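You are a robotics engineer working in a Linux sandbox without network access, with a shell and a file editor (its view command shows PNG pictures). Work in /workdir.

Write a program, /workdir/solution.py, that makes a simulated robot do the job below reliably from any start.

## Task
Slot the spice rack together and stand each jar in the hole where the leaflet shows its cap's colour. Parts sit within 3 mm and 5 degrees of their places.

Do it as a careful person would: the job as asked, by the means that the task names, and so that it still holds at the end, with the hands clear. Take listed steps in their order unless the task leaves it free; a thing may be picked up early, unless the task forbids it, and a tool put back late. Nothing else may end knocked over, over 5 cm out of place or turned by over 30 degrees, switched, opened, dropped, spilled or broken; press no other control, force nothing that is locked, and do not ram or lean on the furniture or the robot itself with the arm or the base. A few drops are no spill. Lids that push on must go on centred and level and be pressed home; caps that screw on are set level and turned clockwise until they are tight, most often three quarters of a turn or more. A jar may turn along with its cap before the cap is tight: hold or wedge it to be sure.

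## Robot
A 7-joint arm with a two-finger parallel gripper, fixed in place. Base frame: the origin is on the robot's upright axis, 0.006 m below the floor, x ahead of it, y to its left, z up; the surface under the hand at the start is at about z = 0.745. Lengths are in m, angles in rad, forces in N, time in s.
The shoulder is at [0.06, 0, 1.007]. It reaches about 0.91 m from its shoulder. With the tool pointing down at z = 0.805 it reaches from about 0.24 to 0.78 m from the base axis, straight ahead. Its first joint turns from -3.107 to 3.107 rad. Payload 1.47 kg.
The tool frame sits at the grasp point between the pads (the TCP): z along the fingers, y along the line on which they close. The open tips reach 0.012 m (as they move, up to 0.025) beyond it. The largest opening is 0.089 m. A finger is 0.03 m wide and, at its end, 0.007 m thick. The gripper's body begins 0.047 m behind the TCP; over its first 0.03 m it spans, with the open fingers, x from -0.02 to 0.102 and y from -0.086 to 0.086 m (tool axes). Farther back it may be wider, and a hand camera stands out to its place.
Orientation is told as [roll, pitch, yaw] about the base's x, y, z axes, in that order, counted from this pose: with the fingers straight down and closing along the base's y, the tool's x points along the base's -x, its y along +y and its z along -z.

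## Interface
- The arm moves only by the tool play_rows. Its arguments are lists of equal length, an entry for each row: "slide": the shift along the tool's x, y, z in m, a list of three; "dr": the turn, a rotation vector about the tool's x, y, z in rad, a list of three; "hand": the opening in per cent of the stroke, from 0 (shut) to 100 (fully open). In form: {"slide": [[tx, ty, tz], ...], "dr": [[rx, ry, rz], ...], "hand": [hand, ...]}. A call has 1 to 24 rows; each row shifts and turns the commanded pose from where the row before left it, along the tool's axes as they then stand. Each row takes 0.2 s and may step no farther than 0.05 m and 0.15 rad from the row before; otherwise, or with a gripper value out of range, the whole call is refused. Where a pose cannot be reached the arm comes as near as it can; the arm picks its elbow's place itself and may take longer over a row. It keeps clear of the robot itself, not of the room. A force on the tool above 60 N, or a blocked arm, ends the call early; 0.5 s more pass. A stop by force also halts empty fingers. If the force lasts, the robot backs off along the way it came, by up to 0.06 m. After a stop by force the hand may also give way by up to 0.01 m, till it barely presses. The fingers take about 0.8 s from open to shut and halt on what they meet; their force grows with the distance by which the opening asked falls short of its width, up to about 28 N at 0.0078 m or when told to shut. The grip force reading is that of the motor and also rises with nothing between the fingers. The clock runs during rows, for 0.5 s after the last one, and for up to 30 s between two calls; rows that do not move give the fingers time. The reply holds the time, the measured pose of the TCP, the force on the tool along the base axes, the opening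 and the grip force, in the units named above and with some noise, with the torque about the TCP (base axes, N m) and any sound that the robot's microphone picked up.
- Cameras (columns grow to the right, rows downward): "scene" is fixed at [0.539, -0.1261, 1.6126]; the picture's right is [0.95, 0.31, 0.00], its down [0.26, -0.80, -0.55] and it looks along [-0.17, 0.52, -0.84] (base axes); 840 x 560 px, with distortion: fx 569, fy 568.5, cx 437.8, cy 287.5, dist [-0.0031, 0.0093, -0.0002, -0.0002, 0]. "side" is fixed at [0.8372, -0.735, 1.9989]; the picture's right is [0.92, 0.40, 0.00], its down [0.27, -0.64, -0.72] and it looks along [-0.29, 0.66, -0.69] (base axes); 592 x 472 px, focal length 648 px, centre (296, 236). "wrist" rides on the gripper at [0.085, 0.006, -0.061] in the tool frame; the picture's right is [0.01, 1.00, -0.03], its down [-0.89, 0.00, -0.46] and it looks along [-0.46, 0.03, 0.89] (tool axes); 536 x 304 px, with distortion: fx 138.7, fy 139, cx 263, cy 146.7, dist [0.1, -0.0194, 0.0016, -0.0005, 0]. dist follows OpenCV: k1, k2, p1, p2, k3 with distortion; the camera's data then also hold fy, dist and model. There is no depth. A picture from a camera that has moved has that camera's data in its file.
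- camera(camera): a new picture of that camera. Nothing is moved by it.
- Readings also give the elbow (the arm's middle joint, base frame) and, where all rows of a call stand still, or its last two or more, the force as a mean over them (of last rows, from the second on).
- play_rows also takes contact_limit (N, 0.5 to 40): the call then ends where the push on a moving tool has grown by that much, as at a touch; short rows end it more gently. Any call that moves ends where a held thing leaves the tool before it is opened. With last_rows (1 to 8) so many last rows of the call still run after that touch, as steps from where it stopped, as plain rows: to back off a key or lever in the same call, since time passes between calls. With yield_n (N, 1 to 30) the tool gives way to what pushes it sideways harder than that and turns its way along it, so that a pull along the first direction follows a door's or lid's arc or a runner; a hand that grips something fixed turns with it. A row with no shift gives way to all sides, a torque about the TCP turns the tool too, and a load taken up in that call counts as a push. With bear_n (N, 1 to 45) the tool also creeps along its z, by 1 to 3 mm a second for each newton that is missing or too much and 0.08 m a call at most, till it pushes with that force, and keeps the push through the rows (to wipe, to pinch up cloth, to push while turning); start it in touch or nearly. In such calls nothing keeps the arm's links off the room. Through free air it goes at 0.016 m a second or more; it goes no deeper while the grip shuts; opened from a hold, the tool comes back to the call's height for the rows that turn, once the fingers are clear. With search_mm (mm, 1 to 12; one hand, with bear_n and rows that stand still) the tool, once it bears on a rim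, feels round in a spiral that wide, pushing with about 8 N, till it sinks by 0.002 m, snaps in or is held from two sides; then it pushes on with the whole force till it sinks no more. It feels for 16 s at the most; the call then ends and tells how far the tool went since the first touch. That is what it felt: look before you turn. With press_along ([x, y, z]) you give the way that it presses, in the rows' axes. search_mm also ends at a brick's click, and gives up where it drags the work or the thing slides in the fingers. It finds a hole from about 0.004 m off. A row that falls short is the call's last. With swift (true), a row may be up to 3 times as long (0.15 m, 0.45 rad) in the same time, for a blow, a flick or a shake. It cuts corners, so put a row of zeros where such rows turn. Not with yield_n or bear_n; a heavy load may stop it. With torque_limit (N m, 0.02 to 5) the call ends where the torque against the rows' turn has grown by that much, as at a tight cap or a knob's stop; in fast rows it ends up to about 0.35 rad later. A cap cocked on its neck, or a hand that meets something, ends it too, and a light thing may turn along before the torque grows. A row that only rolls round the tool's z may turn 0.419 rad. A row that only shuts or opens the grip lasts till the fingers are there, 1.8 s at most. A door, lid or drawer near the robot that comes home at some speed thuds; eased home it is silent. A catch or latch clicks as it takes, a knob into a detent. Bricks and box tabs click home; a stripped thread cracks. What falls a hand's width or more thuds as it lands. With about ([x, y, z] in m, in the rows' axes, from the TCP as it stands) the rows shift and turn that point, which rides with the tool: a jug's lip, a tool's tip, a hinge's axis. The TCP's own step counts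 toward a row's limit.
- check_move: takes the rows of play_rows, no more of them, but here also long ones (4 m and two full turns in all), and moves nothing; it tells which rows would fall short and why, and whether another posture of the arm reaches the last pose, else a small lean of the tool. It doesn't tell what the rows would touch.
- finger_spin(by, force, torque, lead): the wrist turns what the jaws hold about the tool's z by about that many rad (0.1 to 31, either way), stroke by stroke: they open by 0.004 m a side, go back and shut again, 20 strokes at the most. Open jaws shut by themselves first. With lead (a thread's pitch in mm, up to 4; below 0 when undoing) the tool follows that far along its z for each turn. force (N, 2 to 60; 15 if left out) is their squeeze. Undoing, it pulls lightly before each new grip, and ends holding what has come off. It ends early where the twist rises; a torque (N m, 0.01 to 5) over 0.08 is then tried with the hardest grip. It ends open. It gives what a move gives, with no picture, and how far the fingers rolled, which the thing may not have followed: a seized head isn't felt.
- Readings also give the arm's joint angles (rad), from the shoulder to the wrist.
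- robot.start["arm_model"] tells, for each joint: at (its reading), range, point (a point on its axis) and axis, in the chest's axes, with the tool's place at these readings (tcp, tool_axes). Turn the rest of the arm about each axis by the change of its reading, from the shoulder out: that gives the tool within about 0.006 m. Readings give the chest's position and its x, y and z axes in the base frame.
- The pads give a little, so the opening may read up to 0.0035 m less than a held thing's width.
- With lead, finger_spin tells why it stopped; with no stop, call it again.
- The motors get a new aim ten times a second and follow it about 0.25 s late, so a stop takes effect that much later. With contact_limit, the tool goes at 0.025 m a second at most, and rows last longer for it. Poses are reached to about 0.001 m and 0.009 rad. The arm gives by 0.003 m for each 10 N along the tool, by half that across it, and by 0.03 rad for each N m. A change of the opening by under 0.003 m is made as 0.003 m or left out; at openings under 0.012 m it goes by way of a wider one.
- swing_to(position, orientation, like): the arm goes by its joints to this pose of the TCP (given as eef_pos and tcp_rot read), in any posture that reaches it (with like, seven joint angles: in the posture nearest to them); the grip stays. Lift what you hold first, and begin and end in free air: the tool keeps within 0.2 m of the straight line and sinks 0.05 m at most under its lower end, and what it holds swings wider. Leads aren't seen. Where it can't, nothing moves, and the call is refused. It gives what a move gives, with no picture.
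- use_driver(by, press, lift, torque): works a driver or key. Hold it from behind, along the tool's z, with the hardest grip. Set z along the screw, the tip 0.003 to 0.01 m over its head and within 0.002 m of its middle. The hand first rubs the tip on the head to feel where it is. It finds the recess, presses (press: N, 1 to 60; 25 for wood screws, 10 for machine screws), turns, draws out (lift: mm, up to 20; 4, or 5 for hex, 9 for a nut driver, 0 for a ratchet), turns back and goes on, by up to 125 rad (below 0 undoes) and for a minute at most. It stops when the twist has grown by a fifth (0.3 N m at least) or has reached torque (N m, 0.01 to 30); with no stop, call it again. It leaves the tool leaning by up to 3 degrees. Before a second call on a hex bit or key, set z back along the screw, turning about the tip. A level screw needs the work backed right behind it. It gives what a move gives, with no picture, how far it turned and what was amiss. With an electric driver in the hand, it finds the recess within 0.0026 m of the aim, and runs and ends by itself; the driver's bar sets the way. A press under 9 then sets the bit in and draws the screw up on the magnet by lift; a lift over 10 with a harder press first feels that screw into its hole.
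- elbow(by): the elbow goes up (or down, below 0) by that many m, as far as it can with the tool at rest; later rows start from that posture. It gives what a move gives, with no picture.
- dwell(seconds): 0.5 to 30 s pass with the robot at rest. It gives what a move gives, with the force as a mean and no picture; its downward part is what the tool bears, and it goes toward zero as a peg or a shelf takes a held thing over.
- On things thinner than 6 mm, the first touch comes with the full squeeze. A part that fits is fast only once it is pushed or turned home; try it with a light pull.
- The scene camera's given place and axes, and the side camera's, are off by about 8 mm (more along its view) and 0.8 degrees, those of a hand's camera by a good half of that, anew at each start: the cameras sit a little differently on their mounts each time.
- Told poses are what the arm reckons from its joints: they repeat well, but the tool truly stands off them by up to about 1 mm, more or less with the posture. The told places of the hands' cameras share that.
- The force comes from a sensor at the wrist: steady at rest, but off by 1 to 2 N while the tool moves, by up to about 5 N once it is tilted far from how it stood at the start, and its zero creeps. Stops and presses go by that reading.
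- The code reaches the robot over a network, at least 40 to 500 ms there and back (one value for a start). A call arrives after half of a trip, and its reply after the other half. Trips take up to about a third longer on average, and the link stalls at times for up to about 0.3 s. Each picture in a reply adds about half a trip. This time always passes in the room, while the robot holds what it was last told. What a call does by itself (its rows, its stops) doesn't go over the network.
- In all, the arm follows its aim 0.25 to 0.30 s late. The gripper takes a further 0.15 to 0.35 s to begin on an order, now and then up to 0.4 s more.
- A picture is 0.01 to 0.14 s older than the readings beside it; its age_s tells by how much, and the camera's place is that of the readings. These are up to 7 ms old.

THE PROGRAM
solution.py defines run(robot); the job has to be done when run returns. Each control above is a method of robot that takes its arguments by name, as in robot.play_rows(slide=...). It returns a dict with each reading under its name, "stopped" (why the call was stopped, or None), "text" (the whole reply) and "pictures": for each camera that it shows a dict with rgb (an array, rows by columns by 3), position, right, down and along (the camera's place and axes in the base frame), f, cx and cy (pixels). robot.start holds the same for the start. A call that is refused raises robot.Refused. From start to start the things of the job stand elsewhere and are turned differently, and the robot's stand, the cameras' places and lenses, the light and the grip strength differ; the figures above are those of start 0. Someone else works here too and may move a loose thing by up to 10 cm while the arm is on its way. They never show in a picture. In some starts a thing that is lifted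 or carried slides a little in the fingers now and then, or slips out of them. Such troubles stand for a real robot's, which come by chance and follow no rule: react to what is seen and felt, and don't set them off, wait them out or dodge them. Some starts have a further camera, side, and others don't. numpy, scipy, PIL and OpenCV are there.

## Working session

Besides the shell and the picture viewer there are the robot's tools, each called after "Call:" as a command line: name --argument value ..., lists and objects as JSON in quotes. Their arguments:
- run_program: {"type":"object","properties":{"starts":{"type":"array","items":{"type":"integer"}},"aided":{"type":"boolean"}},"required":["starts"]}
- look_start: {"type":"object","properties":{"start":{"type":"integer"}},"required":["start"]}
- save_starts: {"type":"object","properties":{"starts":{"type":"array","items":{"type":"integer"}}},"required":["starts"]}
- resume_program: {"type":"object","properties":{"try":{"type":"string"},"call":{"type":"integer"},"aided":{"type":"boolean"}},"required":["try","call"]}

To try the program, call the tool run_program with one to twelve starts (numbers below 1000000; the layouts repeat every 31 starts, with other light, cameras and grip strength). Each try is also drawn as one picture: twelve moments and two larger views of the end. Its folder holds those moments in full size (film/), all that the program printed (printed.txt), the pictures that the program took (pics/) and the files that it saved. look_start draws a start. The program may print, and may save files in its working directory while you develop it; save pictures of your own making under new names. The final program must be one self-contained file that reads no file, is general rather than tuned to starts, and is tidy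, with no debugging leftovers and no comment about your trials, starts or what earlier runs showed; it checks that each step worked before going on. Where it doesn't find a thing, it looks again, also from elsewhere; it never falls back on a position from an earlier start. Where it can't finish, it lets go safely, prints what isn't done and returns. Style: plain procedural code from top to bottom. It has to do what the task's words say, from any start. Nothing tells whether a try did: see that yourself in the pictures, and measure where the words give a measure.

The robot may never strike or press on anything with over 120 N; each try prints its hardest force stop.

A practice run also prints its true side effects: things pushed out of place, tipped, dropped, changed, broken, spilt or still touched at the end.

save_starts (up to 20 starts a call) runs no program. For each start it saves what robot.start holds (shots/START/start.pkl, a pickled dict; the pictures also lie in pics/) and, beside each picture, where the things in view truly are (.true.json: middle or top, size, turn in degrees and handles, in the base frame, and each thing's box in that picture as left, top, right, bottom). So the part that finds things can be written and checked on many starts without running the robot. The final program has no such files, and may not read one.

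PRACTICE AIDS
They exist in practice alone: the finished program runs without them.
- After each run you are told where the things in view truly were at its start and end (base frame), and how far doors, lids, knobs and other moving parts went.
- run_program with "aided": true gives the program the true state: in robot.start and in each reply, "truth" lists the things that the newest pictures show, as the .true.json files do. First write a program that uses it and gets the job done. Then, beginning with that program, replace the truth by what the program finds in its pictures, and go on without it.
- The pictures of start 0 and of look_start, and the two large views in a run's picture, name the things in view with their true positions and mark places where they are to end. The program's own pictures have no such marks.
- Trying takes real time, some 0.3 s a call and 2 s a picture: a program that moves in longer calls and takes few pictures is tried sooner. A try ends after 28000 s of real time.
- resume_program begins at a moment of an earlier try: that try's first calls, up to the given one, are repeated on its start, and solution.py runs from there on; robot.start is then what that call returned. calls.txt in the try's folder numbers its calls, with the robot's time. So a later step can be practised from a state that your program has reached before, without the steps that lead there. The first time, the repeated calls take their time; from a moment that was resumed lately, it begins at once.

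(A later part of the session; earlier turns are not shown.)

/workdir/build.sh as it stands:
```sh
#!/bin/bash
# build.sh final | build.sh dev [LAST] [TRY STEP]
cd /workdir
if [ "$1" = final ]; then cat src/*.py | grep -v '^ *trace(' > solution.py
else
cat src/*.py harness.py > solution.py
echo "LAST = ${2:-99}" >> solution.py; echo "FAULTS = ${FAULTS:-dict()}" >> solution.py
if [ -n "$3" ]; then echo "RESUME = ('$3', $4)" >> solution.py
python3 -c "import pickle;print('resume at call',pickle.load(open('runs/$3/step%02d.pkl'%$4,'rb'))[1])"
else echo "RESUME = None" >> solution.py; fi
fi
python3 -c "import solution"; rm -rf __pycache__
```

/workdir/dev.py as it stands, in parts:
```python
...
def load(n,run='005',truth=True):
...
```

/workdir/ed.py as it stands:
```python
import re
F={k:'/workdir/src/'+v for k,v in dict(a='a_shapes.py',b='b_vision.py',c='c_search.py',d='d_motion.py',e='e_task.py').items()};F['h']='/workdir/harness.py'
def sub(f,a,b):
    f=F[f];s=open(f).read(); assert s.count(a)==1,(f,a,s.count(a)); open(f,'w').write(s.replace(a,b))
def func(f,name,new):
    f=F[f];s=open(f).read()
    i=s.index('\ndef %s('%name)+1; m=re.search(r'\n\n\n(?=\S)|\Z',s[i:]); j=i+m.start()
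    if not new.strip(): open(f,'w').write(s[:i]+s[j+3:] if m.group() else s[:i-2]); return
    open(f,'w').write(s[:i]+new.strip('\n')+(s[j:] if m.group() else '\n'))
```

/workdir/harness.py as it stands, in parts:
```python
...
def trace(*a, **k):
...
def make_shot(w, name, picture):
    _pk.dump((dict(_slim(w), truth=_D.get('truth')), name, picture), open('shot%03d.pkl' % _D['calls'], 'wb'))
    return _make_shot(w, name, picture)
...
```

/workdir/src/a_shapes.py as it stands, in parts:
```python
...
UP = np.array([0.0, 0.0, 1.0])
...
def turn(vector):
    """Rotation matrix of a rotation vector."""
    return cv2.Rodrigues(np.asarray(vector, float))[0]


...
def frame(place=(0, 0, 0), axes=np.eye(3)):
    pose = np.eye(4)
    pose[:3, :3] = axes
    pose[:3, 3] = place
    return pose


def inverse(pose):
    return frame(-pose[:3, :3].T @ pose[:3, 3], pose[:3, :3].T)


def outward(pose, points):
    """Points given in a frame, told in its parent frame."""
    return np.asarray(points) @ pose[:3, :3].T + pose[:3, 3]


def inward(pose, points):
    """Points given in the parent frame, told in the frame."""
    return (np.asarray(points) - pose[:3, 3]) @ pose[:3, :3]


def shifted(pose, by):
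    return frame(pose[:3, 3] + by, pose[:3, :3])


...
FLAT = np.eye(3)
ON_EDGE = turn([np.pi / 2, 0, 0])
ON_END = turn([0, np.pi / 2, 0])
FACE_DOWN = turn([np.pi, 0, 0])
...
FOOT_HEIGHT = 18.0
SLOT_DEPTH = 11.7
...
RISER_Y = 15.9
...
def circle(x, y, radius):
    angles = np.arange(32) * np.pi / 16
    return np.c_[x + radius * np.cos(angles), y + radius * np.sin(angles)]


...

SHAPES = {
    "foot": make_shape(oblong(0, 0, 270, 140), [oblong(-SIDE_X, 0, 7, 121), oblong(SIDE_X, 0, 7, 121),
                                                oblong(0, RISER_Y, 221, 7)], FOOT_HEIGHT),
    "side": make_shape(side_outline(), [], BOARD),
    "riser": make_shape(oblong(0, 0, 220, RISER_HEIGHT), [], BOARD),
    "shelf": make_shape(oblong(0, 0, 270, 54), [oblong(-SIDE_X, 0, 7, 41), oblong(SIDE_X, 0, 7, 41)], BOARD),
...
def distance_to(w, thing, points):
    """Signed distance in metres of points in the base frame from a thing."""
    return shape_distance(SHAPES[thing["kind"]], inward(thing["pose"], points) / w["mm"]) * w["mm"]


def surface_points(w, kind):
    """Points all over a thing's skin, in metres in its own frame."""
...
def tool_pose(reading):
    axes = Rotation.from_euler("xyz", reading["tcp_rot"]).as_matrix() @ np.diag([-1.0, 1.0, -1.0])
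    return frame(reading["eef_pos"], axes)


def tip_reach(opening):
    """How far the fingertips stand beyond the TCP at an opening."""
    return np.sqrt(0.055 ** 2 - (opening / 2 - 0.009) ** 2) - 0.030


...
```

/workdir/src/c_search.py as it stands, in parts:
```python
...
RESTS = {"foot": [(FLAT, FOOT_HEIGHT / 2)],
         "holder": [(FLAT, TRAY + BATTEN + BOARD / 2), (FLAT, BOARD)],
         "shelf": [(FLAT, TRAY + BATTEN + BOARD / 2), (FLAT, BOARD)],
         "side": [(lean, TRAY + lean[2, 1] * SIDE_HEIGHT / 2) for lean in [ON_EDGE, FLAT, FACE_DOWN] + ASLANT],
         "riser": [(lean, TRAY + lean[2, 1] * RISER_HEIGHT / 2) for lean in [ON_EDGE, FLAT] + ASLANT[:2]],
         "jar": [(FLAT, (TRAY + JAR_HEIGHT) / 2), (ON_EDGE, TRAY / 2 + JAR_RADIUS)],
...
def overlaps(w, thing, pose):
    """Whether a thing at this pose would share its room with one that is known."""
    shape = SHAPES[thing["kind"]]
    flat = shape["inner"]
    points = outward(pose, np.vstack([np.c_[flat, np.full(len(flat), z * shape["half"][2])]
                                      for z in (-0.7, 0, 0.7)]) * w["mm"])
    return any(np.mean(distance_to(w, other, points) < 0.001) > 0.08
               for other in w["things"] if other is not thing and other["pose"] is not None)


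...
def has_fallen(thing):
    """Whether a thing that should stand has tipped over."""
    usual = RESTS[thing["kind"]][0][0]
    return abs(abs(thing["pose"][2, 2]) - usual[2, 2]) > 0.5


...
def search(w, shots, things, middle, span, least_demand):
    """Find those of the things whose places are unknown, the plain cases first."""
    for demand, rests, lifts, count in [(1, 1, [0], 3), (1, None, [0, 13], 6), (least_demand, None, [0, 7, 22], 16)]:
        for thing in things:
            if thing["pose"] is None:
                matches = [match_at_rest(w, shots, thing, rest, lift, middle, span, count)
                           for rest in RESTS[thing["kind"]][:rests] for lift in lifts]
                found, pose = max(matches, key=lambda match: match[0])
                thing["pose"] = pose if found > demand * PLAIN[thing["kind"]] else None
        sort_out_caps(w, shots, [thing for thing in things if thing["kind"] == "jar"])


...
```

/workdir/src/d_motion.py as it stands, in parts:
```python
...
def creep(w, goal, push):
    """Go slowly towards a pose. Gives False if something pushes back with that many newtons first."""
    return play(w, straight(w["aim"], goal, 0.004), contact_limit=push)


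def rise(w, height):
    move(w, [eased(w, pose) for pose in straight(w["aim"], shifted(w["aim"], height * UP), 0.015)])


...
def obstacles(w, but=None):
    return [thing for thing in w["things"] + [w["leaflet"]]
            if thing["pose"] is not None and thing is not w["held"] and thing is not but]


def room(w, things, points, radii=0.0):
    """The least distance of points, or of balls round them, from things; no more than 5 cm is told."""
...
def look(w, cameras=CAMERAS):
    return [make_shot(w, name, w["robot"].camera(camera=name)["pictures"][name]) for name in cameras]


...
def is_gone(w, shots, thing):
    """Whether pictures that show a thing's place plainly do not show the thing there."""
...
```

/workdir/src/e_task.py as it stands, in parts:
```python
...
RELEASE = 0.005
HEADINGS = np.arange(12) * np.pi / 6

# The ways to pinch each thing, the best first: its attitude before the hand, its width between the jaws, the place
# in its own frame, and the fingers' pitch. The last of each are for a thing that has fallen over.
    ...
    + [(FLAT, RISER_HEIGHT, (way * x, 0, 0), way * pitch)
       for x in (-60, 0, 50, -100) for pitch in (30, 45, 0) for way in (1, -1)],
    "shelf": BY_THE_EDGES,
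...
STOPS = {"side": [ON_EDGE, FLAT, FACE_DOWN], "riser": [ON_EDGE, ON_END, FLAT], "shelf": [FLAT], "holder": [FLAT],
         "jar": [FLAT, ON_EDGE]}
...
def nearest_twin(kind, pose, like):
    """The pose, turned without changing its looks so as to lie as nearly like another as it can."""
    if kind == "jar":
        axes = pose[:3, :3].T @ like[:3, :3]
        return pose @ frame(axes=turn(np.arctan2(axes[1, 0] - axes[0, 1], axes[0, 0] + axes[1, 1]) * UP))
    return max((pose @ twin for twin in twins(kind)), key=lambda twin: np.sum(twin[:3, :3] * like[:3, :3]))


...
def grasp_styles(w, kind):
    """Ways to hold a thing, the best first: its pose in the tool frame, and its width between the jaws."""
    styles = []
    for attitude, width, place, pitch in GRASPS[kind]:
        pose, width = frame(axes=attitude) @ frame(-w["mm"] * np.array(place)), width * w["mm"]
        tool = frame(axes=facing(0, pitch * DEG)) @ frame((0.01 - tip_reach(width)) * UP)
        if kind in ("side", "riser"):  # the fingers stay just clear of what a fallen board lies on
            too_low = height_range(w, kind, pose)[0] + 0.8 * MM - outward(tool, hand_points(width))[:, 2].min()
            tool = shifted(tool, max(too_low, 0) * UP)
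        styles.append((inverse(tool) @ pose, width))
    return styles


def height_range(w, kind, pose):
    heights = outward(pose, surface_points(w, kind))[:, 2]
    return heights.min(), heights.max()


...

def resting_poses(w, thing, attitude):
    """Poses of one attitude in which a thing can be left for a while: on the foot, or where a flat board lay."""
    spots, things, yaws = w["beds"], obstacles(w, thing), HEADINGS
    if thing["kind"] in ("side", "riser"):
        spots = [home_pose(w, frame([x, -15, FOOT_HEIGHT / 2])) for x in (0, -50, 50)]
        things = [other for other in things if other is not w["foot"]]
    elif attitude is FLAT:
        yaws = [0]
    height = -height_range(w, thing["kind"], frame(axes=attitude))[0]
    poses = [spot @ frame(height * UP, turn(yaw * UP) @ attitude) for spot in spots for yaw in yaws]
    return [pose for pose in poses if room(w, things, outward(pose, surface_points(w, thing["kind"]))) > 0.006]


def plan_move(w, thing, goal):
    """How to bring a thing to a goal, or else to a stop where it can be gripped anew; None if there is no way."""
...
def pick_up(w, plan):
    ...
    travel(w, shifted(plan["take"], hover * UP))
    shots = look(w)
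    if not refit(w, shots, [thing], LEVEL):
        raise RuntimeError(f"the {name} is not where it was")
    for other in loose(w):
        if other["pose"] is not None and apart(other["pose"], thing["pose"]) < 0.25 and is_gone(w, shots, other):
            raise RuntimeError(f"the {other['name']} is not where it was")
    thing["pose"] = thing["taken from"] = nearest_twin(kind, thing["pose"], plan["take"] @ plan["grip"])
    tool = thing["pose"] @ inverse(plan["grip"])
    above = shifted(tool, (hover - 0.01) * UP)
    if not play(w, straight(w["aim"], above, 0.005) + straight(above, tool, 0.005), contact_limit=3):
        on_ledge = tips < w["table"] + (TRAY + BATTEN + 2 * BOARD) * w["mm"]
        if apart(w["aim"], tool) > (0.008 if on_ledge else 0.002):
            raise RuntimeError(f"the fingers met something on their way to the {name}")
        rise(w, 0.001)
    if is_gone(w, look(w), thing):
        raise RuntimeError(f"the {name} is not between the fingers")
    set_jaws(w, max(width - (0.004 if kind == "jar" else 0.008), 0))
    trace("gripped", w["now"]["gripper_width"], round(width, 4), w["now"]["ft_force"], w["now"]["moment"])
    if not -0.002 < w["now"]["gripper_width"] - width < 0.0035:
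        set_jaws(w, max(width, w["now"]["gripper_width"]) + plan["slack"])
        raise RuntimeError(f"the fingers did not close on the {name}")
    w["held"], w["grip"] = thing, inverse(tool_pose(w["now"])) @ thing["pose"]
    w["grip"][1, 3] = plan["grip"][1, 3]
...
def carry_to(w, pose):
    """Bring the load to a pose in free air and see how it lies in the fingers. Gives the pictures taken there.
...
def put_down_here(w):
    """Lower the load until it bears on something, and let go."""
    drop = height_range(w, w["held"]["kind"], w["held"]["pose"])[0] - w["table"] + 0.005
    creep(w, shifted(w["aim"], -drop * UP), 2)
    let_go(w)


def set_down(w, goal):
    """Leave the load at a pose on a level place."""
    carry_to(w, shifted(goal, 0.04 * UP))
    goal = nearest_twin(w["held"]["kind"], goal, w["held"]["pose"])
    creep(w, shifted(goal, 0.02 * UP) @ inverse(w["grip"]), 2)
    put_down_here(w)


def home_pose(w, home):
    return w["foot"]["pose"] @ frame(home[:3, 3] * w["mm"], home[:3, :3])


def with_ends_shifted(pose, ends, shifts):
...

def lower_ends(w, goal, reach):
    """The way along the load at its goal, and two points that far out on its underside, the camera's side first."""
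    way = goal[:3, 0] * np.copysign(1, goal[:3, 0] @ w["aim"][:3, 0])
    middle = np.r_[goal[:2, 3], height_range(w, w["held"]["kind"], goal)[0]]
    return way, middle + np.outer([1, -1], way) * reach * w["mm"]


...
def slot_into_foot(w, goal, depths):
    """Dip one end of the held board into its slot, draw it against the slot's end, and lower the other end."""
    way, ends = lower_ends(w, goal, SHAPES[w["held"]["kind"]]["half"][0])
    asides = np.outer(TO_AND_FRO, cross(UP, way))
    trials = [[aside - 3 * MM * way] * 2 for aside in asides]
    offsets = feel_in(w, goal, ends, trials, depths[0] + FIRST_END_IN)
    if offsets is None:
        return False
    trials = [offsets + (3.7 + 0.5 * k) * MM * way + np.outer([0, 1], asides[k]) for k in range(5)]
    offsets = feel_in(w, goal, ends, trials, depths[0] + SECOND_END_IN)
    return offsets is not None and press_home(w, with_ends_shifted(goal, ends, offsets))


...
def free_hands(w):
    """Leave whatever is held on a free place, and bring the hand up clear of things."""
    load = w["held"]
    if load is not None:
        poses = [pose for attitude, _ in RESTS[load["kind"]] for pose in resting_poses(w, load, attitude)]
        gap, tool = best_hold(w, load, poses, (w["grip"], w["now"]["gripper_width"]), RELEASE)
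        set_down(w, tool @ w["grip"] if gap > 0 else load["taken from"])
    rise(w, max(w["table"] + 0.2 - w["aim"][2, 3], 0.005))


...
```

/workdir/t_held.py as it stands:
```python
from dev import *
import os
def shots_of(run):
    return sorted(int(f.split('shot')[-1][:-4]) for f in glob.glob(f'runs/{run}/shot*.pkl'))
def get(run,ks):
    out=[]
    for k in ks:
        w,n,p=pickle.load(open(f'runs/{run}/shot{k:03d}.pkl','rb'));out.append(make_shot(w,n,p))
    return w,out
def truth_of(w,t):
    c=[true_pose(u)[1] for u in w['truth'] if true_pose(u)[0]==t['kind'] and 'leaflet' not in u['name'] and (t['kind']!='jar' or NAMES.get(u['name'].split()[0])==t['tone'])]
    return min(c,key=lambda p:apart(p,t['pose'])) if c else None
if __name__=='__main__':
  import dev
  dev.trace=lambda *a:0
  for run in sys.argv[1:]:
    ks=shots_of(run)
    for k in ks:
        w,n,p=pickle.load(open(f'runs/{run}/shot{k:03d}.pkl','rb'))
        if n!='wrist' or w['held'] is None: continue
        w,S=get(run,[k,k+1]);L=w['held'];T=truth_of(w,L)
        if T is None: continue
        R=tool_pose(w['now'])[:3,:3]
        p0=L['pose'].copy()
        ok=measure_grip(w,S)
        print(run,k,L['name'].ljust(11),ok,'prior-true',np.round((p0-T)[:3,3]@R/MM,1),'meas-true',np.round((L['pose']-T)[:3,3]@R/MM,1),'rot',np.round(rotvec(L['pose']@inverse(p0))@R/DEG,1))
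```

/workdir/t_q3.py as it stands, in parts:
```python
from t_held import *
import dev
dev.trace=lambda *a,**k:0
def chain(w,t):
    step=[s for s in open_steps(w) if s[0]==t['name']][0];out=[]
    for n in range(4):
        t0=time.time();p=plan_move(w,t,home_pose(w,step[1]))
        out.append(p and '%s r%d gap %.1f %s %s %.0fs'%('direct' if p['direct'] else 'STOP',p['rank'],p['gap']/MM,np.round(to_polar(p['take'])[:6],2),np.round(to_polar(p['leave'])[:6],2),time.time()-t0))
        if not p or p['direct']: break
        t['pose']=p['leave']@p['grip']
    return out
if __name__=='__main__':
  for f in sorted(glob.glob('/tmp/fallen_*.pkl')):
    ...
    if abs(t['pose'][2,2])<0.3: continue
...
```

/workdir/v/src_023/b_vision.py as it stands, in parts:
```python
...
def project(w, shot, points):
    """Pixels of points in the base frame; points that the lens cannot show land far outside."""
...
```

View /tmp/v.png

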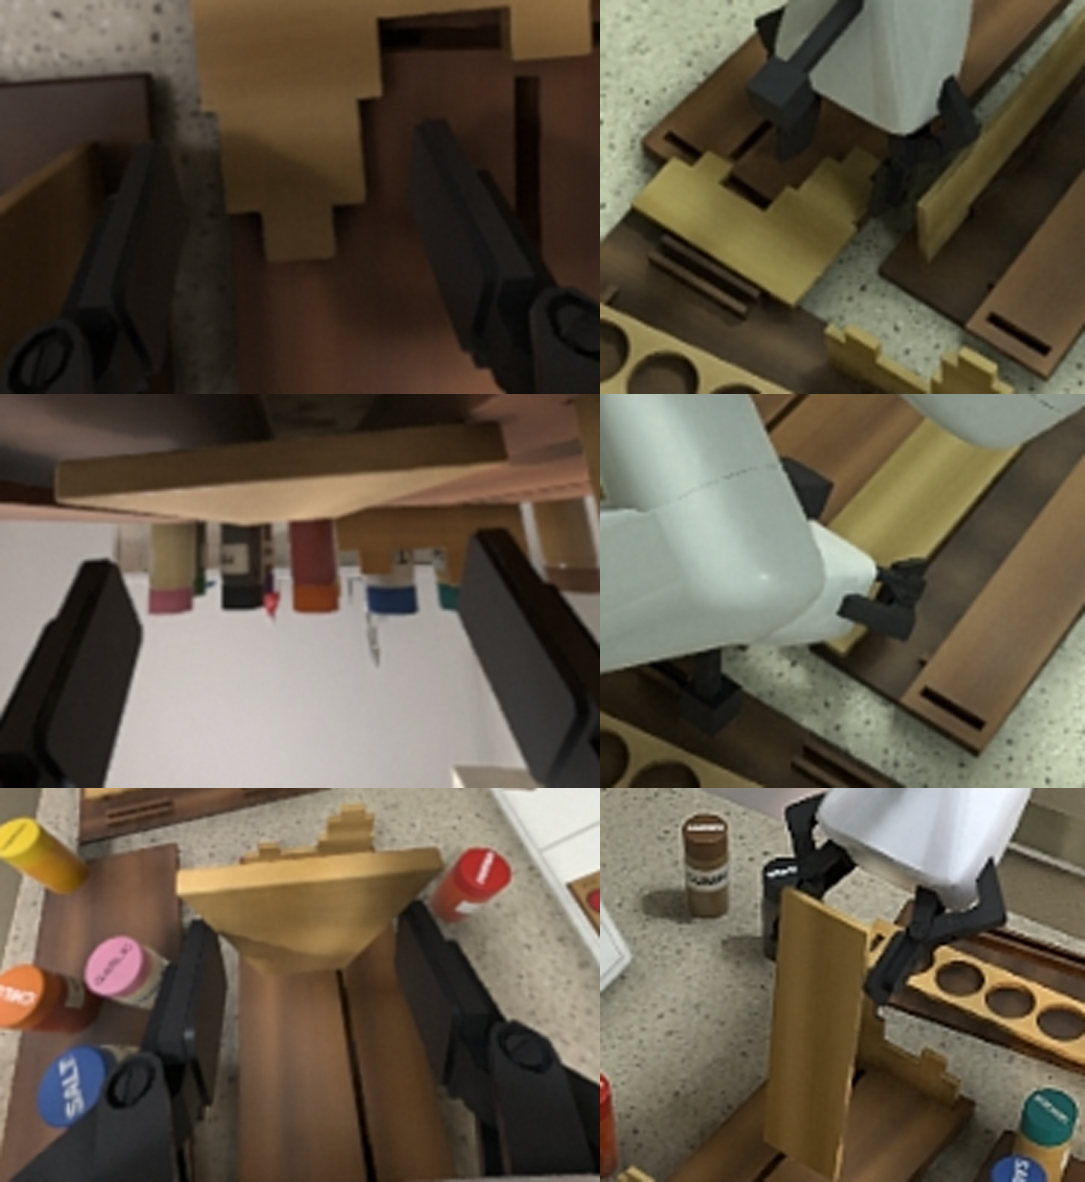

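```bash
cd /workdir && sed -n 212,245p src/a_shapes.py; cat > t_q2.py <<'E'
from t_held import *
ims=[]
for R in ['025_start36','025_start39','024_start20','023_start19','023_start21','023_start44','023_start45','023_start46']:
    for k in shots_of(R):
        w,n,p=pickle.load(open(f'runs/{R}/shot{k:03d}.pkl','rb'))
        if n=='scene' and w['held'] is not None and w['held']['kind'] in('riser','side') and abs(w['grip'][1,2])>0.9:
            S=make_shot(w,n,p);T=tool_pose(w['now']);tip=tip_reach(0.006);s=np.sign(inward(T,w['eye'])[1])
            Q=outward(T,[[x,s*y,z] for x in(-.0155,.0155) for y in (0.003,0.01) for z in (tip,tip-0.04)]);uv=project(w,S,Q);c=uv.mean(0).astype(int)
            im=cv2.resize(p['rgb'][c[1]-25:c[1]+25,c[0]-25:c[0]+25],None,fx=7,fy=7,interpolation=cv2.INTER_CUBIC);im=(255*(im/255)**0.6).astype(np.uint8)
            for q in uv: cv2.circle(im,tuple(((q-c+25.5)*7).astype(int)),2,(255,0,0),-1)
            ims.append(im);break
cv2.imwrite('/tmp/v.png',np.vstack([np.hstack(ims[:4]),np.hstack(ims[4:])])[:,:,::-1])
E
python3 t_q2.py
```

```text
def hand_boxes(opening):
    """The gripper with its linkage and camera as boxes: (pose in the tool frame, half sizes)."""
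    pivot = np.array([35.0, -91.0])
    joint = np.array([opening / MM / 2 + 26, tip_reach(opening) / MM - 61])
    along = unit(joint - pivot)
    elbow = pivot + 48 * along + 18 * np.array([along[1], -along[0]])
    links = [(joint + [-22.5, 61], joint + [-22.5, 21], 15.5, 3.5),
             (joint + [-16, 53], joint + [-16, 19], 8, 3),
             (joint + [-17, 17], joint + [14, -14], 8, 6),
             (joint + [-15, 15] + 5 * along, [20, -76], 14, 6),
             (elbow, pivot, 6.5, 6.5)]
    boxes = [([0, 0, -65], [0, 0, 0], [22, 48, 18]),
             ([0, 0, -120], [0, 0, 0], [35, 49, 37]),
             ([-46, 0, -100], [0, 0, 0], [12, 17, 21]),
             ([96, 0, -73], [0, -0.53, 0], [15, 17, 16]),
             ([60, 0, -105], [0, 1.0, 0], [6, 9, 34])]
    for a, b, width, thickness in links:
        for way in (-1, 1):
            start, end = np.r_[0, way * a[0], a[1]], np.r_[0, way * b[0], b[1]]
            lean = np.arctan2(start[1] - end[1], end[2] - start[2])
            boxes.append(((start + end) / 2, [lean, 0, 0], [width, thickness, np.linalg.norm(end - start) / 2]))
    return [(frame(np.array(middle) * MM, turn(lean)), np.array(half) * MM) for middle, lean, half in boxes]


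def hand_points(opening, spacing=0.007):
    """Points all over the gripper's skin, in the tool frame."""
    clouds = []
    for pose, half in hand_boxes(opening):
        step = spacing * (2 if pose[2, 3] < -0.09 else 1)
        lines = [np.linspace(-1, 1, 2 + int(2 * h / step)) for h in half]
        grid = np.stack(np.meshgrid(*lines), -1).reshape(-1, 3)
        clouds.append(outward(pose, grid[np.abs(grid).max(1) == 1] * half))
    return np.vstack(clouds)Traceback (most recent call last):
  File "/workdir/t_q2.py", line 12, in <module>
    cv2.imwrite('/tmp/v.png',np.vstack([np.hstack(ims[:4]),np.hstack(ims[4:])])[:,:,::-1])
                             ~~~~~~~~~^^^^^^^^^^^^^^^^^^^^^^^^^^^^^^^^^^^^^^^^^
    return _nx.concatenate(arrs, 0, dtype=dtype, casting=casting)
           ~~~~~~~~~~~~~~~^^^^^^^^^^^^^^^^^^^^^^^^^^^^^^^^^^^^^^^
ValueError: all the input array dimensions except for the concatenation axis must match exactly, but along dimension 1, the array at index 0 has size 1400 and the array at index 1 has size 1050
```

View /tmp/v.png

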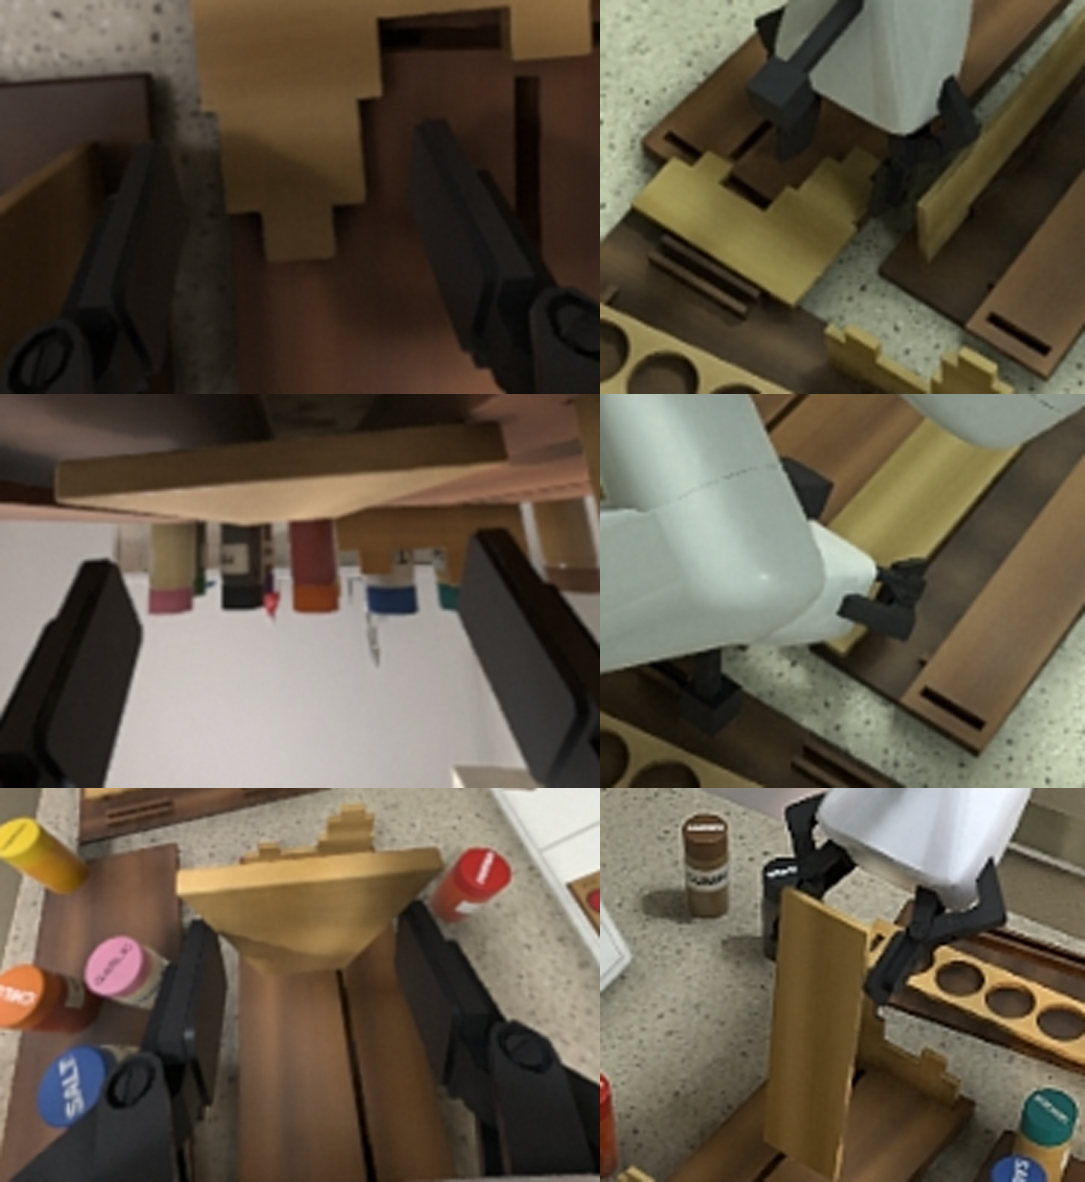

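```bash
cd /workdir && sed -i 's/np.hstack(ims\[4:\])/np.hstack(ims[3:7])/' t_q2.py && python3 t_q2.py
```

```text
(no output)
```

View /tmp/v.png

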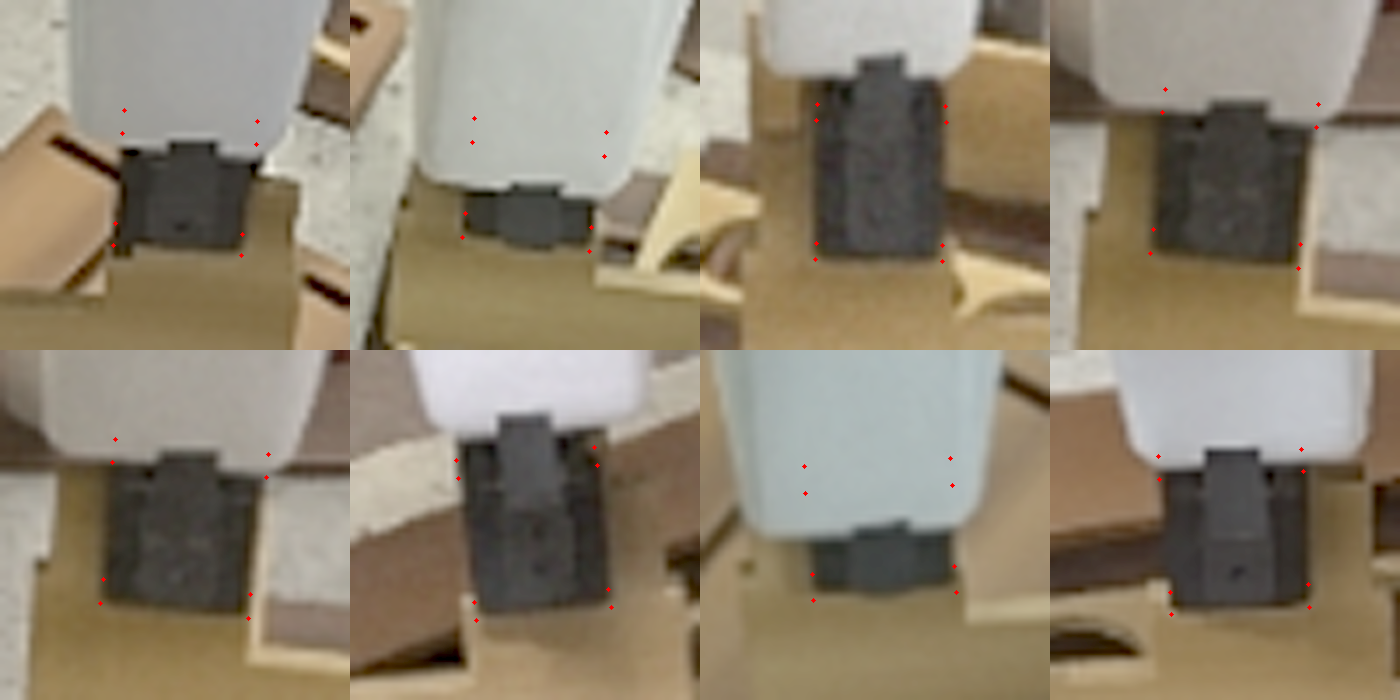

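```bash
cd /workdir && cat > /tmp/e.py <<'E'
import sys; sys.path.insert(0,'/workdir')
from ed import *
sub('a','ON_END = turn([0, np.pi / 2, 0])','ON_END = ON_EDGE @ turn(np.pi / 2 * UP)')
sub('e','''       for x in (-60, 0, 50, -100) for pitch in (30, 45, 0) for way in (1, -1)],''','''       for x in (-40, 0, 50, -100) for way in (1, -1) for pitch in (30, 45, 0)],''')
func('e','resting_poses','''def resting_poses(w, thing, attitude):
    """Poses of one attitude in which a thing can be left for a while.

    Sides and the riser stand in the foot's long slot or lie on the foot; other things go where a flat board lay.
    """
    spots, things, yaws = w["beds"], obstacles(w, thing), [0] if attitude is FLAT else HEADINGS
    if thing["kind"] in UPRIGHTS:
        y, depth, yaws = (RISER_Y, SLOT_DEPTH, [0, np.pi]) if abs(attitude[2, 2]) < 0.1 else (0, 0, HEADINGS)
        spots = [home_pose(w, frame([x, y, FOOT_HEIGHT / 2 - depth])) for x in (0, -40, 40)]
        things = [other for other in things if other is not w["foot"]]
    height = -height_range(w, thing["kind"], frame(axes=attitude))[0]
    poses = [spot @ frame(height * UP, turn(yaw * UP) @ attitude) for spot in spots for yaw in yaws]
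    return [pose for pose in poses if room(w, things, outward(pose, surface_points(w, thing["kind"]))) > 0.006]
''')
sub('e','''HEADINGS = np.arange(12) * np.pi / 6
''','''HEADINGS = np.arange(12) * np.pi / 6
UPRIGHTS = ("side", "riser")
''')
sub('e','''        if kind in ("side", "riser"):  # the''','''        if kind in UPRIGHTS:  # the''')
sub('e','''    tool = thing["pose"] @ inverse(plan["grip"])
    above''','''    flat_out = kind in UPRIGHTS and has_fallen(thing)
    tool = shifted(thing["pose"] @ inverse(plan["grip"]), -0.0025 * flat_out * UP)
    above''')
sub('e','''        rise(w, 0.001)
    if is_gone(w, look(w), thing):''','''        rise(w, max(0.7 * (tip_reach(width) - tip_reach(w["opening"])), 0.001))  # the tips advance as they shut
    if not flat_out and is_gone(w, look(w), thing):''')
func('e','set_down','''def set_down(w, goal):
    """Leave the load at a pose on a level place or, if it is an upright board, in a slot."""
    load = w["held"]
    in_slot = load["kind"] in UPRIGHTS and abs(goal[2, 2]) < 0.1
    for gap in (0.04, 0.06, 0.05):
        carry_to(w, shifted(goal, gap * UP))
        goal = nearest_twin(load["kind"], goal, load["pose"])
        creep(w, shifted(goal, 0.02 * UP) @ inverse(w["grip"]), 2)
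        if not in_slot or slot_into_foot(w, goal, [SLOT_DEPTH * w["mm"]]):
            break
    put_down_here(w)
''')
func('e','lower_ends','''def lower_ends(w, goal, reach, axis=0):
    """The way along the load at its goal, and two points that far out on its underside, the camera's side first."""
    way = goal[:3, axis] * np.copysign(1, goal[:3, axis] @ w["aim"][:3, 0])
    middle = np.r_[goal[:2, 3], height_range(w, w["held"]["kind"], goal)[0]]
    return way, middle + np.outer([1, -1], way) * reach * w["mm"]
''')
sub('e','''    way, ends = lower_ends(w, goal, SHAPES[w["held"]["kind"]]["half"][0])
''','''    axis = np.argmin(np.abs(goal[2, :2]))
    way, ends = lower_ends(w, goal, SHAPES[w["held"]["kind"]]["half"][axis], axis)
''')
sub('e','''for attitude, _ in RESTS[load["kind"]] for pose''','''for attitude in STOPS[load["kind"]] for pose''')
sub('c','''for z in (-0.7, 0, 0.7)]) * w["mm"])
    return any(np.mean(distance_to(w, other, points) < 0.001) > 0.08''','''for z in (-0.5, 0, 0.5)]) * w["mm"])
    return any(np.mean(distance_to(w, other, points) < 0) > 0.08''')
sub('c','''(1, None, [0, 13], 6), (least_demand, None, [0, 7, 22], 16)''','''(1, None, [0, 15], 6), (least_demand, None, [0, 8, 20], 16)''')
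E
python3 /tmp/e.py; grep -n '"side", "riser"' src/*.py | cut -c1-120; timeout 560 python3 t_fallen.py 025 019_start33 023| grep -v plan
```

```text
src/b_vision.py:180:    if thing["kind"] in ("side", "riser") and abs(thing["pose"][2, 2]) < 0.5:
src/e_task.py:8:UPRIGHTS = ("side", "riser")
019_start33 39 side err 1.1 tilt 5 merit 0.67 support 0.68 shown 517 2s
019_start33 95 side err 0.5 tilt 0 merit 0.79 support 0.81 shown 527 2s
019_start33 147 riser err 0.7 tilt 0 merit 0.95 support 0.98 shown 634 1s
019_start33 299 shelf err 0.7 tilt 0 merit 0.88 support 0.89 shown 1133 1s
019_start33 350 holder err 0.4 tilt 0 merit 0.90 support 0.92 shown 1964 1s
019_start33 351 holder err 0.4 tilt 0 merit 0.90 support 0.92 shown 1964 1s
019_start33 409 holder err 0.7 tilt 10 merit 0.79 support 0.82 shown 2074 1s
023_start20 148 holder err 0.9 tilt 0 merit 0.87 support 0.89 shown 1995 1s
023_start20 192 holder err 0.2 tilt 6 merit 0.83 support 0.87 shown 1939 1s
025_start36 45 side err 10.1 tilt 0 merit 0.56 support 0.58 shown 549 2s
025_start36 101 side err 1.4 tilt 87 merit 0.79 support 0.93 shown 580 10s
025_start36 180 riser err 1.6 tilt 82 merit 0.76 support 0.90 shown 817 17s
025_start36 180   also holder True
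025_start39 39 side err 0.8 tilt 90 merit 0.79 support 0.93 shown 593 11s
025_start39 109 side err 0.8 tilt 65 merit 0.67 support 0.79 shown 625 11s
025_start39 329 riser err 0.4 tilt 87 merit 0.85 support 0.98 shown 714 10s
```

```bash
cd /workdir && cat > /tmp/e.py <<'E'
import sys; sys.path.insert(0,'/workdir')
from ed import *
sub('e','''UPRIGHTS = ("side", "riser")
''','')
sub('a','''SHAPES = {
''','''UPRIGHTS = ("side", "riser")
SHAPES = {
''')
sub('b','''in ("side", "riser") and''','''in UPRIGHTS and''')
E
python3 /tmp/e.py; python3 t_q3.py | cut -c1-24 | tr '\n' ' ' | sed 's/  */ /g'; FAULTS="dict(side=0.7,riser=1,carry=0.06,tilt=6)" ./build.sh dev 3
cat > ev.sh <<'E'
#!/bin/bash
for d in runs/$1*; do echo == $d; grep "\] plan\|gripped\|SETBACK\|INJECT\|dragged\|STOPPED\|FORCE\|SOUND\|too high" $d/trace.txt | grep -v "injected drop" | sed 's/  */ /g; s/there.*take/take/; s/\(gripped [^ ]* [^ ]* [^]]*]\).*/\1/' | cut -c1-${2:-130}; done
E
chmod +x ev.sh
```

```text
019_start33_299.pkl shelf direct r1 gap 7.5 [ 019_start33_350.pkl holder direct r1 gap 9.7 [ 019_start33_351.pkl holder direct r1 gap 9.7 [ 019_start33_409.pkl holder direct r10 gap 8.6 [ 019_start36_41.pkl side STOP r24 gap 2.4 [ 0 direct r17 gap 7.2 [ 019_start36_68.pkl side direct r16 gap 8.7 [ 019_start39_193.pkl riser None 020_start37_37.pkl side None 023_start20_148.pkl holder direct r1 gap 10.4 [ 023_start20_192.pkl holder direct r3 gap 2.3 [ 024_start42_39.pkl side direct r17 gap 4.9 [ 025_start36_101.pkl side direct r19 gap 8.6 [ 025_start36_180.pkl riser STOP r22 gap 7.1 [-0 direct r5 gap 11.2 [ 025_start39_109.pkl side None 025_start39_329.pkl riser None 025_start39_39.pkl side direct r12 gap 0.5 [ 
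```

Call:
run_program --starts '[39,41,37]' --aided true

```text
start 39: the program ran to its end; ended at 677 s after 237 calls; force stops 0; side effects: none; picture: runs/026_start39/film.png
truly, at the start (base frame, m): spice rack foot middle [0.392, 0.448, 0.745], turned -56.0 degrees; stepped side middle [0.145, 0.489, 0.8], turned 129.0 degrees; jar holder middle [0.112, 0.655, 0.755], turned -135.0 degrees; stepped side middle [0.266, 0.587, 0.8], turned 129.0 degrees; jar holder middle [0.169, 0.591, 0.755], turned -134.0 degrees; riser board middle [0.307, 0.367, 0.776], turned 127.0 degrees; step shelf middle [0.246, 0.322, 0.755], turned 128.0 degrees; basil jar middle [0.397, 0.08, 0.787], turned 69.0 degrees; chilli jar middle [0.441, 0.243, 0.787], turned 15.0 degrees; cumin jar middle [0.635, 0.347, 0.78], turned 89.0 degrees; sumac jar middle [0.454, 0.127, 0.787], turned -162.0 degrees; ginger jar middle [0.531, 0.316, 0.787], turned -94.0 degrees; paprika jar middle [0.593, 0.177, 0.78], turned -71.0 degrees; garlic jar middle [0.35, 0.157, 0.787], turned -24.0 degrees; salt jar middle [0.482, 0.287, 0.787], turned 151.0 degrees; turmeric jar middle [0.488, 0.193, 0.787], turned -38.0 degrees
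truly, at the end (base frame, m): spice rack foot middle [0.394, 0.449, 0.745], turned -56.0 degrees; stepped side middle [0.392, 0.449, 0.758], turned -56.0 degrees; jar holder middle [0.11, 0.651, 0.755], turned -136.0 degrees; stepped side middle [0.322, 0.553, 0.798], turned -56.0 degrees; jar holder middle [0.144, 0.57, 0.755], turned -135.0 degrees; riser board middle [0.307, 0.367, 0.776], turned 127.0 degrees; step shelf middle [0.243, 0.328, 0.755], turned 146.0 degrees; basil jar middle [0.397, 0.08, 0.787], turned 69.0 degrees; chilli jar middle [0.441, 0.243, 0.787], turned 15.0 degrees; cumin jar middle [0.635, 0.347, 0.78], turned 89.0 degrees; sumac jar middle [0.454, 0.127, 0.787], turned -162.0 degrees; ginger jar middle [0.531, 0.316, 0.787], turned -94.0 degrees; paprika jar middle [0.593, 0.177, 0.78], turned -71.0 degrees; garlic jar middle [0.35, 0.157, 0.787], turned -24.0 degrees; salt jar middle [0.482, 0.287, 0.787], turned 151.0 degrees; turmeric jar middle [0.488, 0.193, 0.787], turned -38.0 degrees
Setback: injected drop.
Setback: the fingers did not close on the side.
Setback: the fingers did not close on the side.
Setback: the fingers did not close on the side.
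Setback: the fingers did not close on the side.
Setback: the fingers did not close on the side.
Setback: the fingers did not close on the side.
Not done: side, riser, shelf, holder, holder, green jar, orange jar, brown jar, purple jar, teal jar, red jar, pink jar, blue jar, yellow jar, black jar.

start 41: the program ran to its end; ended at 497 s after 231 calls; force stops 0; side effects: none; picture: runs/026_start41/film.png
truly, at the start (base frame, m): spice rack foot middle [0.414, 0.425, 0.758], turned -50.0 degrees; stepped side middle [0.163, 0.45, 0.811], turned 133.0 degrees; jar holder middle [0.262, 0.281, 0.768], turned 132.0 degrees; stepped side middle [0.273, 0.553, 0.811], turned 133.0 degrees; jar holder middle [0.175, 0.544, 0.768], turned -139.0 degrees; riser board middle [0.324, 0.331, 0.788], turned 128.0 degrees; step shelf middle [0.115, 0.611, 0.768], turned -138.0 degrees; sumac jar middle [0.71, 0.293, 0.768], turned -57.0 degrees; chilli jar middle [0.512, 0.053, 0.792], turned 82.0 degrees; cumin jar middle [0.492, 0.541, 0.792], turned 96.0 degrees; garlic jar middle [0.476, 0.136, 0.799], turned 35.0 degrees; ginger jar middle [0.496, 0.245, 0.799], turned 162.0 degrees; paprika jar middle [0.754, 0.416, 0.792], turned -144.0 degrees; salt jar middle [0.515, 0.173, 0.799], turned 12.0 degrees; pepper jar middle [0.558, 0.48, 0.792], turned 96.0 degrees; basil jar middle [0.603, 0.143, 0.792], turned -113.0 degrees
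truly, at the end (base frame, m): spice rack foot middle [0.414, 0.433, 0.758], turned -50.0 degrees; stepped side middle [0.493, 0.339, 0.809], turned -50.0 degrees; jar holder middle [0.262, 0.28, 0.768], turned 132.0 degrees; stepped side middle [0.335, 0.527, 0.809], turned -50.0 degrees; jar holder middle [0.175, 0.544, 0.768], turned -139.0 degrees; riser board middle [0.426, 0.444, 0.786], turned 130.0 degrees; step shelf middle [0.115, 0.611, 0.768], turned -138.0 degrees; sumac jar middle [0.71, 0.293, 0.768], turned -57.0 degrees; chilli jar middle [0.512, 0.053, 0.792], turned 82.0 degrees; cumin jar middle [0.492, 0.541, 0.792], turned 96.0 degrees; garlic jar middle [0.476, 0.136, 0.799], turned 35.0 degrees; ginger jar middle [0.496, 0.245, 0.799], turned 162.0 degrees; paprika jar middle [0.754, 0.416, 0.792], turned -144.0 degrees; salt jar middle [0.515, 0.173, 0.799], turned 12.0 degrees; pepper jar middle [0.558, 0.48, 0.792], turned 96.0 degrees; basil jar middle [0.603, 0.143, 0.792], turned -113.0 degrees
Setback: injected drop.
Setback: the shelf is not where it was.
Setback: injected drop.
CRASH SystemError('last step')

start 37: the program ran to its end; ended at 502 s after 192 calls; force stops 0; side effects: none; picture: runs/026_start37/film.png
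truly, at the start (base frame, m): spice rack foot middle [0.371, 0.527, 0.752], turned -49.0 degrees; stepped side middle [0.138, 0.53, 0.801], turned 134.0 degrees; jar holder middle [0.513, 0.301, 0.761], turned -133.0 degrees; stepped side middle [0.238, 0.628, 0.801], turned 134.0 degrees; jar holder middle [0.15, 0.62, 0.761], turned 44.0 degrees; riser board middle [0.463, 0.347, 0.779], turned -132.0 degrees; step shelf middle [0.095, 0.678, 0.761], turned 43.0 degrees; basil jar middle [0.326, 0.211, 0.761], turned -44.0 degrees; chilli jar middle [0.407, 0.159, 0.783], turned -98.0 degrees; cumin jar middle [0.579, 0.499, 0.783], turned 90.0 degrees; sumac jar middle [0.223, 0.388, 0.79], turned 71.0 degrees; ginger jar middle [0.282, 0.428, 0.79], turned -17.0 degrees; paprika jar middle [0.689, 0.41, 0.783], turned -88.0 degrees; garlic jar middle [0.173, 0.436, 0.79], turned -149.0 degrees; salt jar middle [0.246, 0.474, 0.79], turned -19.0 degrees; turmeric jar middle [0.362, 0.318, 0.79], turned -13.0 degrees
truly, at the end (base frame, m): spice rack foot middle [0.37, 0.529, 0.752], turned -48.0 degrees; stepped side middle [0.445, 0.443, 0.799], turned -49.0 degrees; jar holder middle [0.513, 0.301, 0.761], turned -133.0 degrees; stepped side middle [0.295, 0.614, 0.799], turned -49.0 degrees; jar holder middle [0.149, 0.62, 0.761], turned 44.0 degrees; riser board middle [0.381, 0.539, 0.777], turned -49.0 degrees; step shelf middle [0.095, 0.678, 0.761], turned 43.0 degrees; basil jar middle [0.326, 0.211, 0.761], turned -44.0 degrees; chilli jar middle [0.407, 0.159, 0.783], turned -98.0 degrees; cumin jar middle [0.579, 0.499, 0.783], turned 90.0 degrees; sumac jar middle [0.223, 0.388, 0.79], turned 71.0 degrees; ginger jar middle [0.282, 0.428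, 0.79], turned -17.0 degrees; paprika jar middle [0.689, 0.41, 0.783], turned -88.0 degrees; garlic jar middle [0.173, 0.436, 0.79], turned -149.0 degrees; salt jar middle [0.246, 0.474, 0.79], turned -19.0 degrees; turmeric jar middle [0.362, 0.318, 0.79], turned -13.0 degrees
Setback: injected drop.
Setback: injected drop.
Setback: injected drop.
CRASH SystemError('last step')
```

```bash
cd /workdir && ./ev.sh 026 120 | cut -d' ' -f1-22 | sed 's/ rank / r/; s/the fingers //' | head -70
```

```text
== runs/026_start37
[40] plan side direct r0 gap 10.6 take [ 1.31 0.63 0.83 2.6 -0. 0. ] leave [ 1.18 0.68 0.83
[48] gripped 0.0058 0.0056 [0.4, -0.3, -0.2]
[49] INJECT drop side 0.057 [-0.294 6. ]
[65] plan side direct r1 gap 12.0 take [ 1.27 0.62 0.83 -0.44 -0. -0. ] leave [ 1.18 0.68 0.83
[72] gripped 0.0058 0.0056 [0.0, 0.1, -0.1]
[94] plan side direct r0 gap 10.7 take [ 1.45 0.52 0.83 2.46 -0. 0. ] leave [ 0.85 0.61 0.83
[102] gripped 0.0058 0.0056 [-0.4, 0.2, -0.2]
[103] INJECT drop side 0.061 [ -2.135 -12.113]
[121] plan side direct r15 gap 3.8 take [1.44 0.57 0.8 0.95 0.13 0.33] leave [ 0.89 0.62 0.83 -1.74 -0.
[126] gripped 0.0371 0.0373 [-0.3, 0.3, -0.2]
[144] plan riser direct r0 gap 12.0 take [ 0.72 0.56 0.8 0.12 0. -0. ] leave [ 1.07 0.63 0.8
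[151] gripped 0.0058 0.0056 [-0.1, -0.2, 0.1]
[152] INJECT drop riser 0.086 [-0.911 0.223]
[167] plan riser direct r1 gap 12.0 take [ 0.78 0.56 0.8 0.05 -0. 0. ] leave [ 1.03 0.63 0.8
[174] gripped 0.0058 0.0056 [-0.3, 0.3, -0.1]
== runs/026_start39
[30] plan side direct r0 gap 10.6 take [ 1.26 0.6 0.84 2.57 -0. 0. ] leave [ 1.11 0.64 0.83
[38] gripped 0.0065 0.0062 [-0.2, 0.3, 0.2]
[57] plan side direct r0 gap 10.7 take [ 1.44 0.48 0.84 2.39 -0. 0. ] leave [ 0.7 0.56 0.83
[65] gripped 0.0065 0.0062 [0.1, 0.1, 1.0]
[66] INJECT drop side 0.047 [-3.443 -1.057]
[85] plan side direct r19 gap 5.3 take [1.45 0.51 0.8 0.92 0.19 0.76] leave [ 0.75 0.57 0.83 -1.72 0.
[90] gripped 0.0336 0.0415 [0.5, 0.7, 0.0]
[91] SETBACK did not close on the side
[102] plan side direct r19 gap 5.0 take [1.45 0.51 0.8 0.92 0.19 0.76] leave [ 0.75 0.57 0.83 -1.72 0.
[107] gripped 0.0336 0.0415 [0.2, 0.7, 0.2]
[108] SETBACK did not close on the side
[119] plan side direct r19 gap 5.0 take [1.45 0.51 0.8 0.92 0.19 0.76] leave [ 0.75 0.57 0.83 -1.72 -0.
[123] dragged [-0.026 -0.015 0. ] [1.1, 1.3, 4.4] None
[134] plan side direct r19 gap 1.3 take [1.51 0.49 0.8 0.86 0.03 0.78] leave [ 0.75 0.57 0.83 -1.72 -0.
[139] STOPPED stopped in row 3: the held thing left the tool; the commanded pose is now the measured one
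[139] gripped 0.0293 0.0415 [0.4, 1.5, 1.6]
[140] SETBACK did not close on the side
[151] plan side direct r19 gap 1.3 take [1.51 0.49 0.8 0.86 0.03 0.78] leave [ 0.75 0.57 0.83 -1.72 0.
[156] STOPPED stopped in row 2: the held thing left the tool; the commanded pose is now the measured one
[156] gripped 0.034 0.0415 [-0.3, 1.2, 2.5]
[157] SETBACK did not close on the side
[168] plan side direct r19 gap 1.7 take [1.5 0.49 0.8 0.84 0.03 0.78] leave [ 0.75 0.57 0.83 -1.72 0.
[172] dragged [-0.026 -0.015 0. ] [1.7, 1.2, 4.9] None
[183] plan side STOP r26 gap 8.8 take [ 1.35 0.49 0.78 2.51 0.03 -0. ] leave [ 0.97 0.52 0.78
[188] gripped 0.0571 0.0569 [0.1, 1.2, 2.6]
[197] plan side direct r19 gap 8.4 take [ 0.89 0.6 0.79 -1.33 -0. 0.78] leave [ 0.75 0.57 0.83 -1.72
[203] STOPPED stopped in row 2: the held thing left the tool; the commanded pose is now the measured one
[203] gripped 0.0331 0.0415 [0.1, 0.0, 0.1]
[204] SETBACK did not close on the side
[216] plan side direct r19 gap 7.6 take [ 0.89 0.6 0.79 -1.33 -0. 0.78] leave [ 0.75 0.57 0.83 -1.72
[222] gripped 0.0336 0.0415 [0.2, 0.0, -0.5]
[223] SETBACK did not close on the side
== runs/026_start41
[29] plan side direct r0 gap 10.5 take [ 1.22 0.57 0.85 2.67 -0. 0. ] leave [ 1.07 0.61 0.84
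[37] gripped 0.0061 0.006 [0.7, -0.6, -0.1]
[38] INJECT drop side 0.061 [10.388 -2.776]
[56] plan side direct r12 gap 11.6 take [ 1.05 0.56 0.81 1.21 0. -0.26] leave [ 1.02 0.61 0.84 -1.9
[59] SETBACK the shelf is not where it was
[71] plan side direct r13 gap 11.3 take [ 1.05 0.56 0.81 -1.93 -0. 0.26] leave [ 1.02 0.61 0.84 1.24
[77] gripped 0.0403 0.0403 [0.2, 0.5, 1.9]
[98] plan side direct r0 gap 10.6 take [ 1.38 0.44 0.85 2.51 -0. 0. ] leave [ 0.65 0.57 0.84
[106] gripped 0.0061 0.006 [0.4, -0.6, 0.0]
[129] plan riser direct r1 gap 11.6 take [ 0.9 0.42 0.82 1.33 -0. -0. ] leave [ 0.87 0.57 0.81
[136] gripped 0.0061 0.006 [0.5, -0.2, -0.1]
[137] INJECT drop riser 0.089 [-8.416 -1.487]
[153] plan riser direct r2 gap 11.5 take [ 0.81 0.47 0.81 1.42 -0. -0. ] leave [ 0.83 0.57 0.81
[160] gripped 0.0061 0.006 [0.4, -0.3, 0.0]
```

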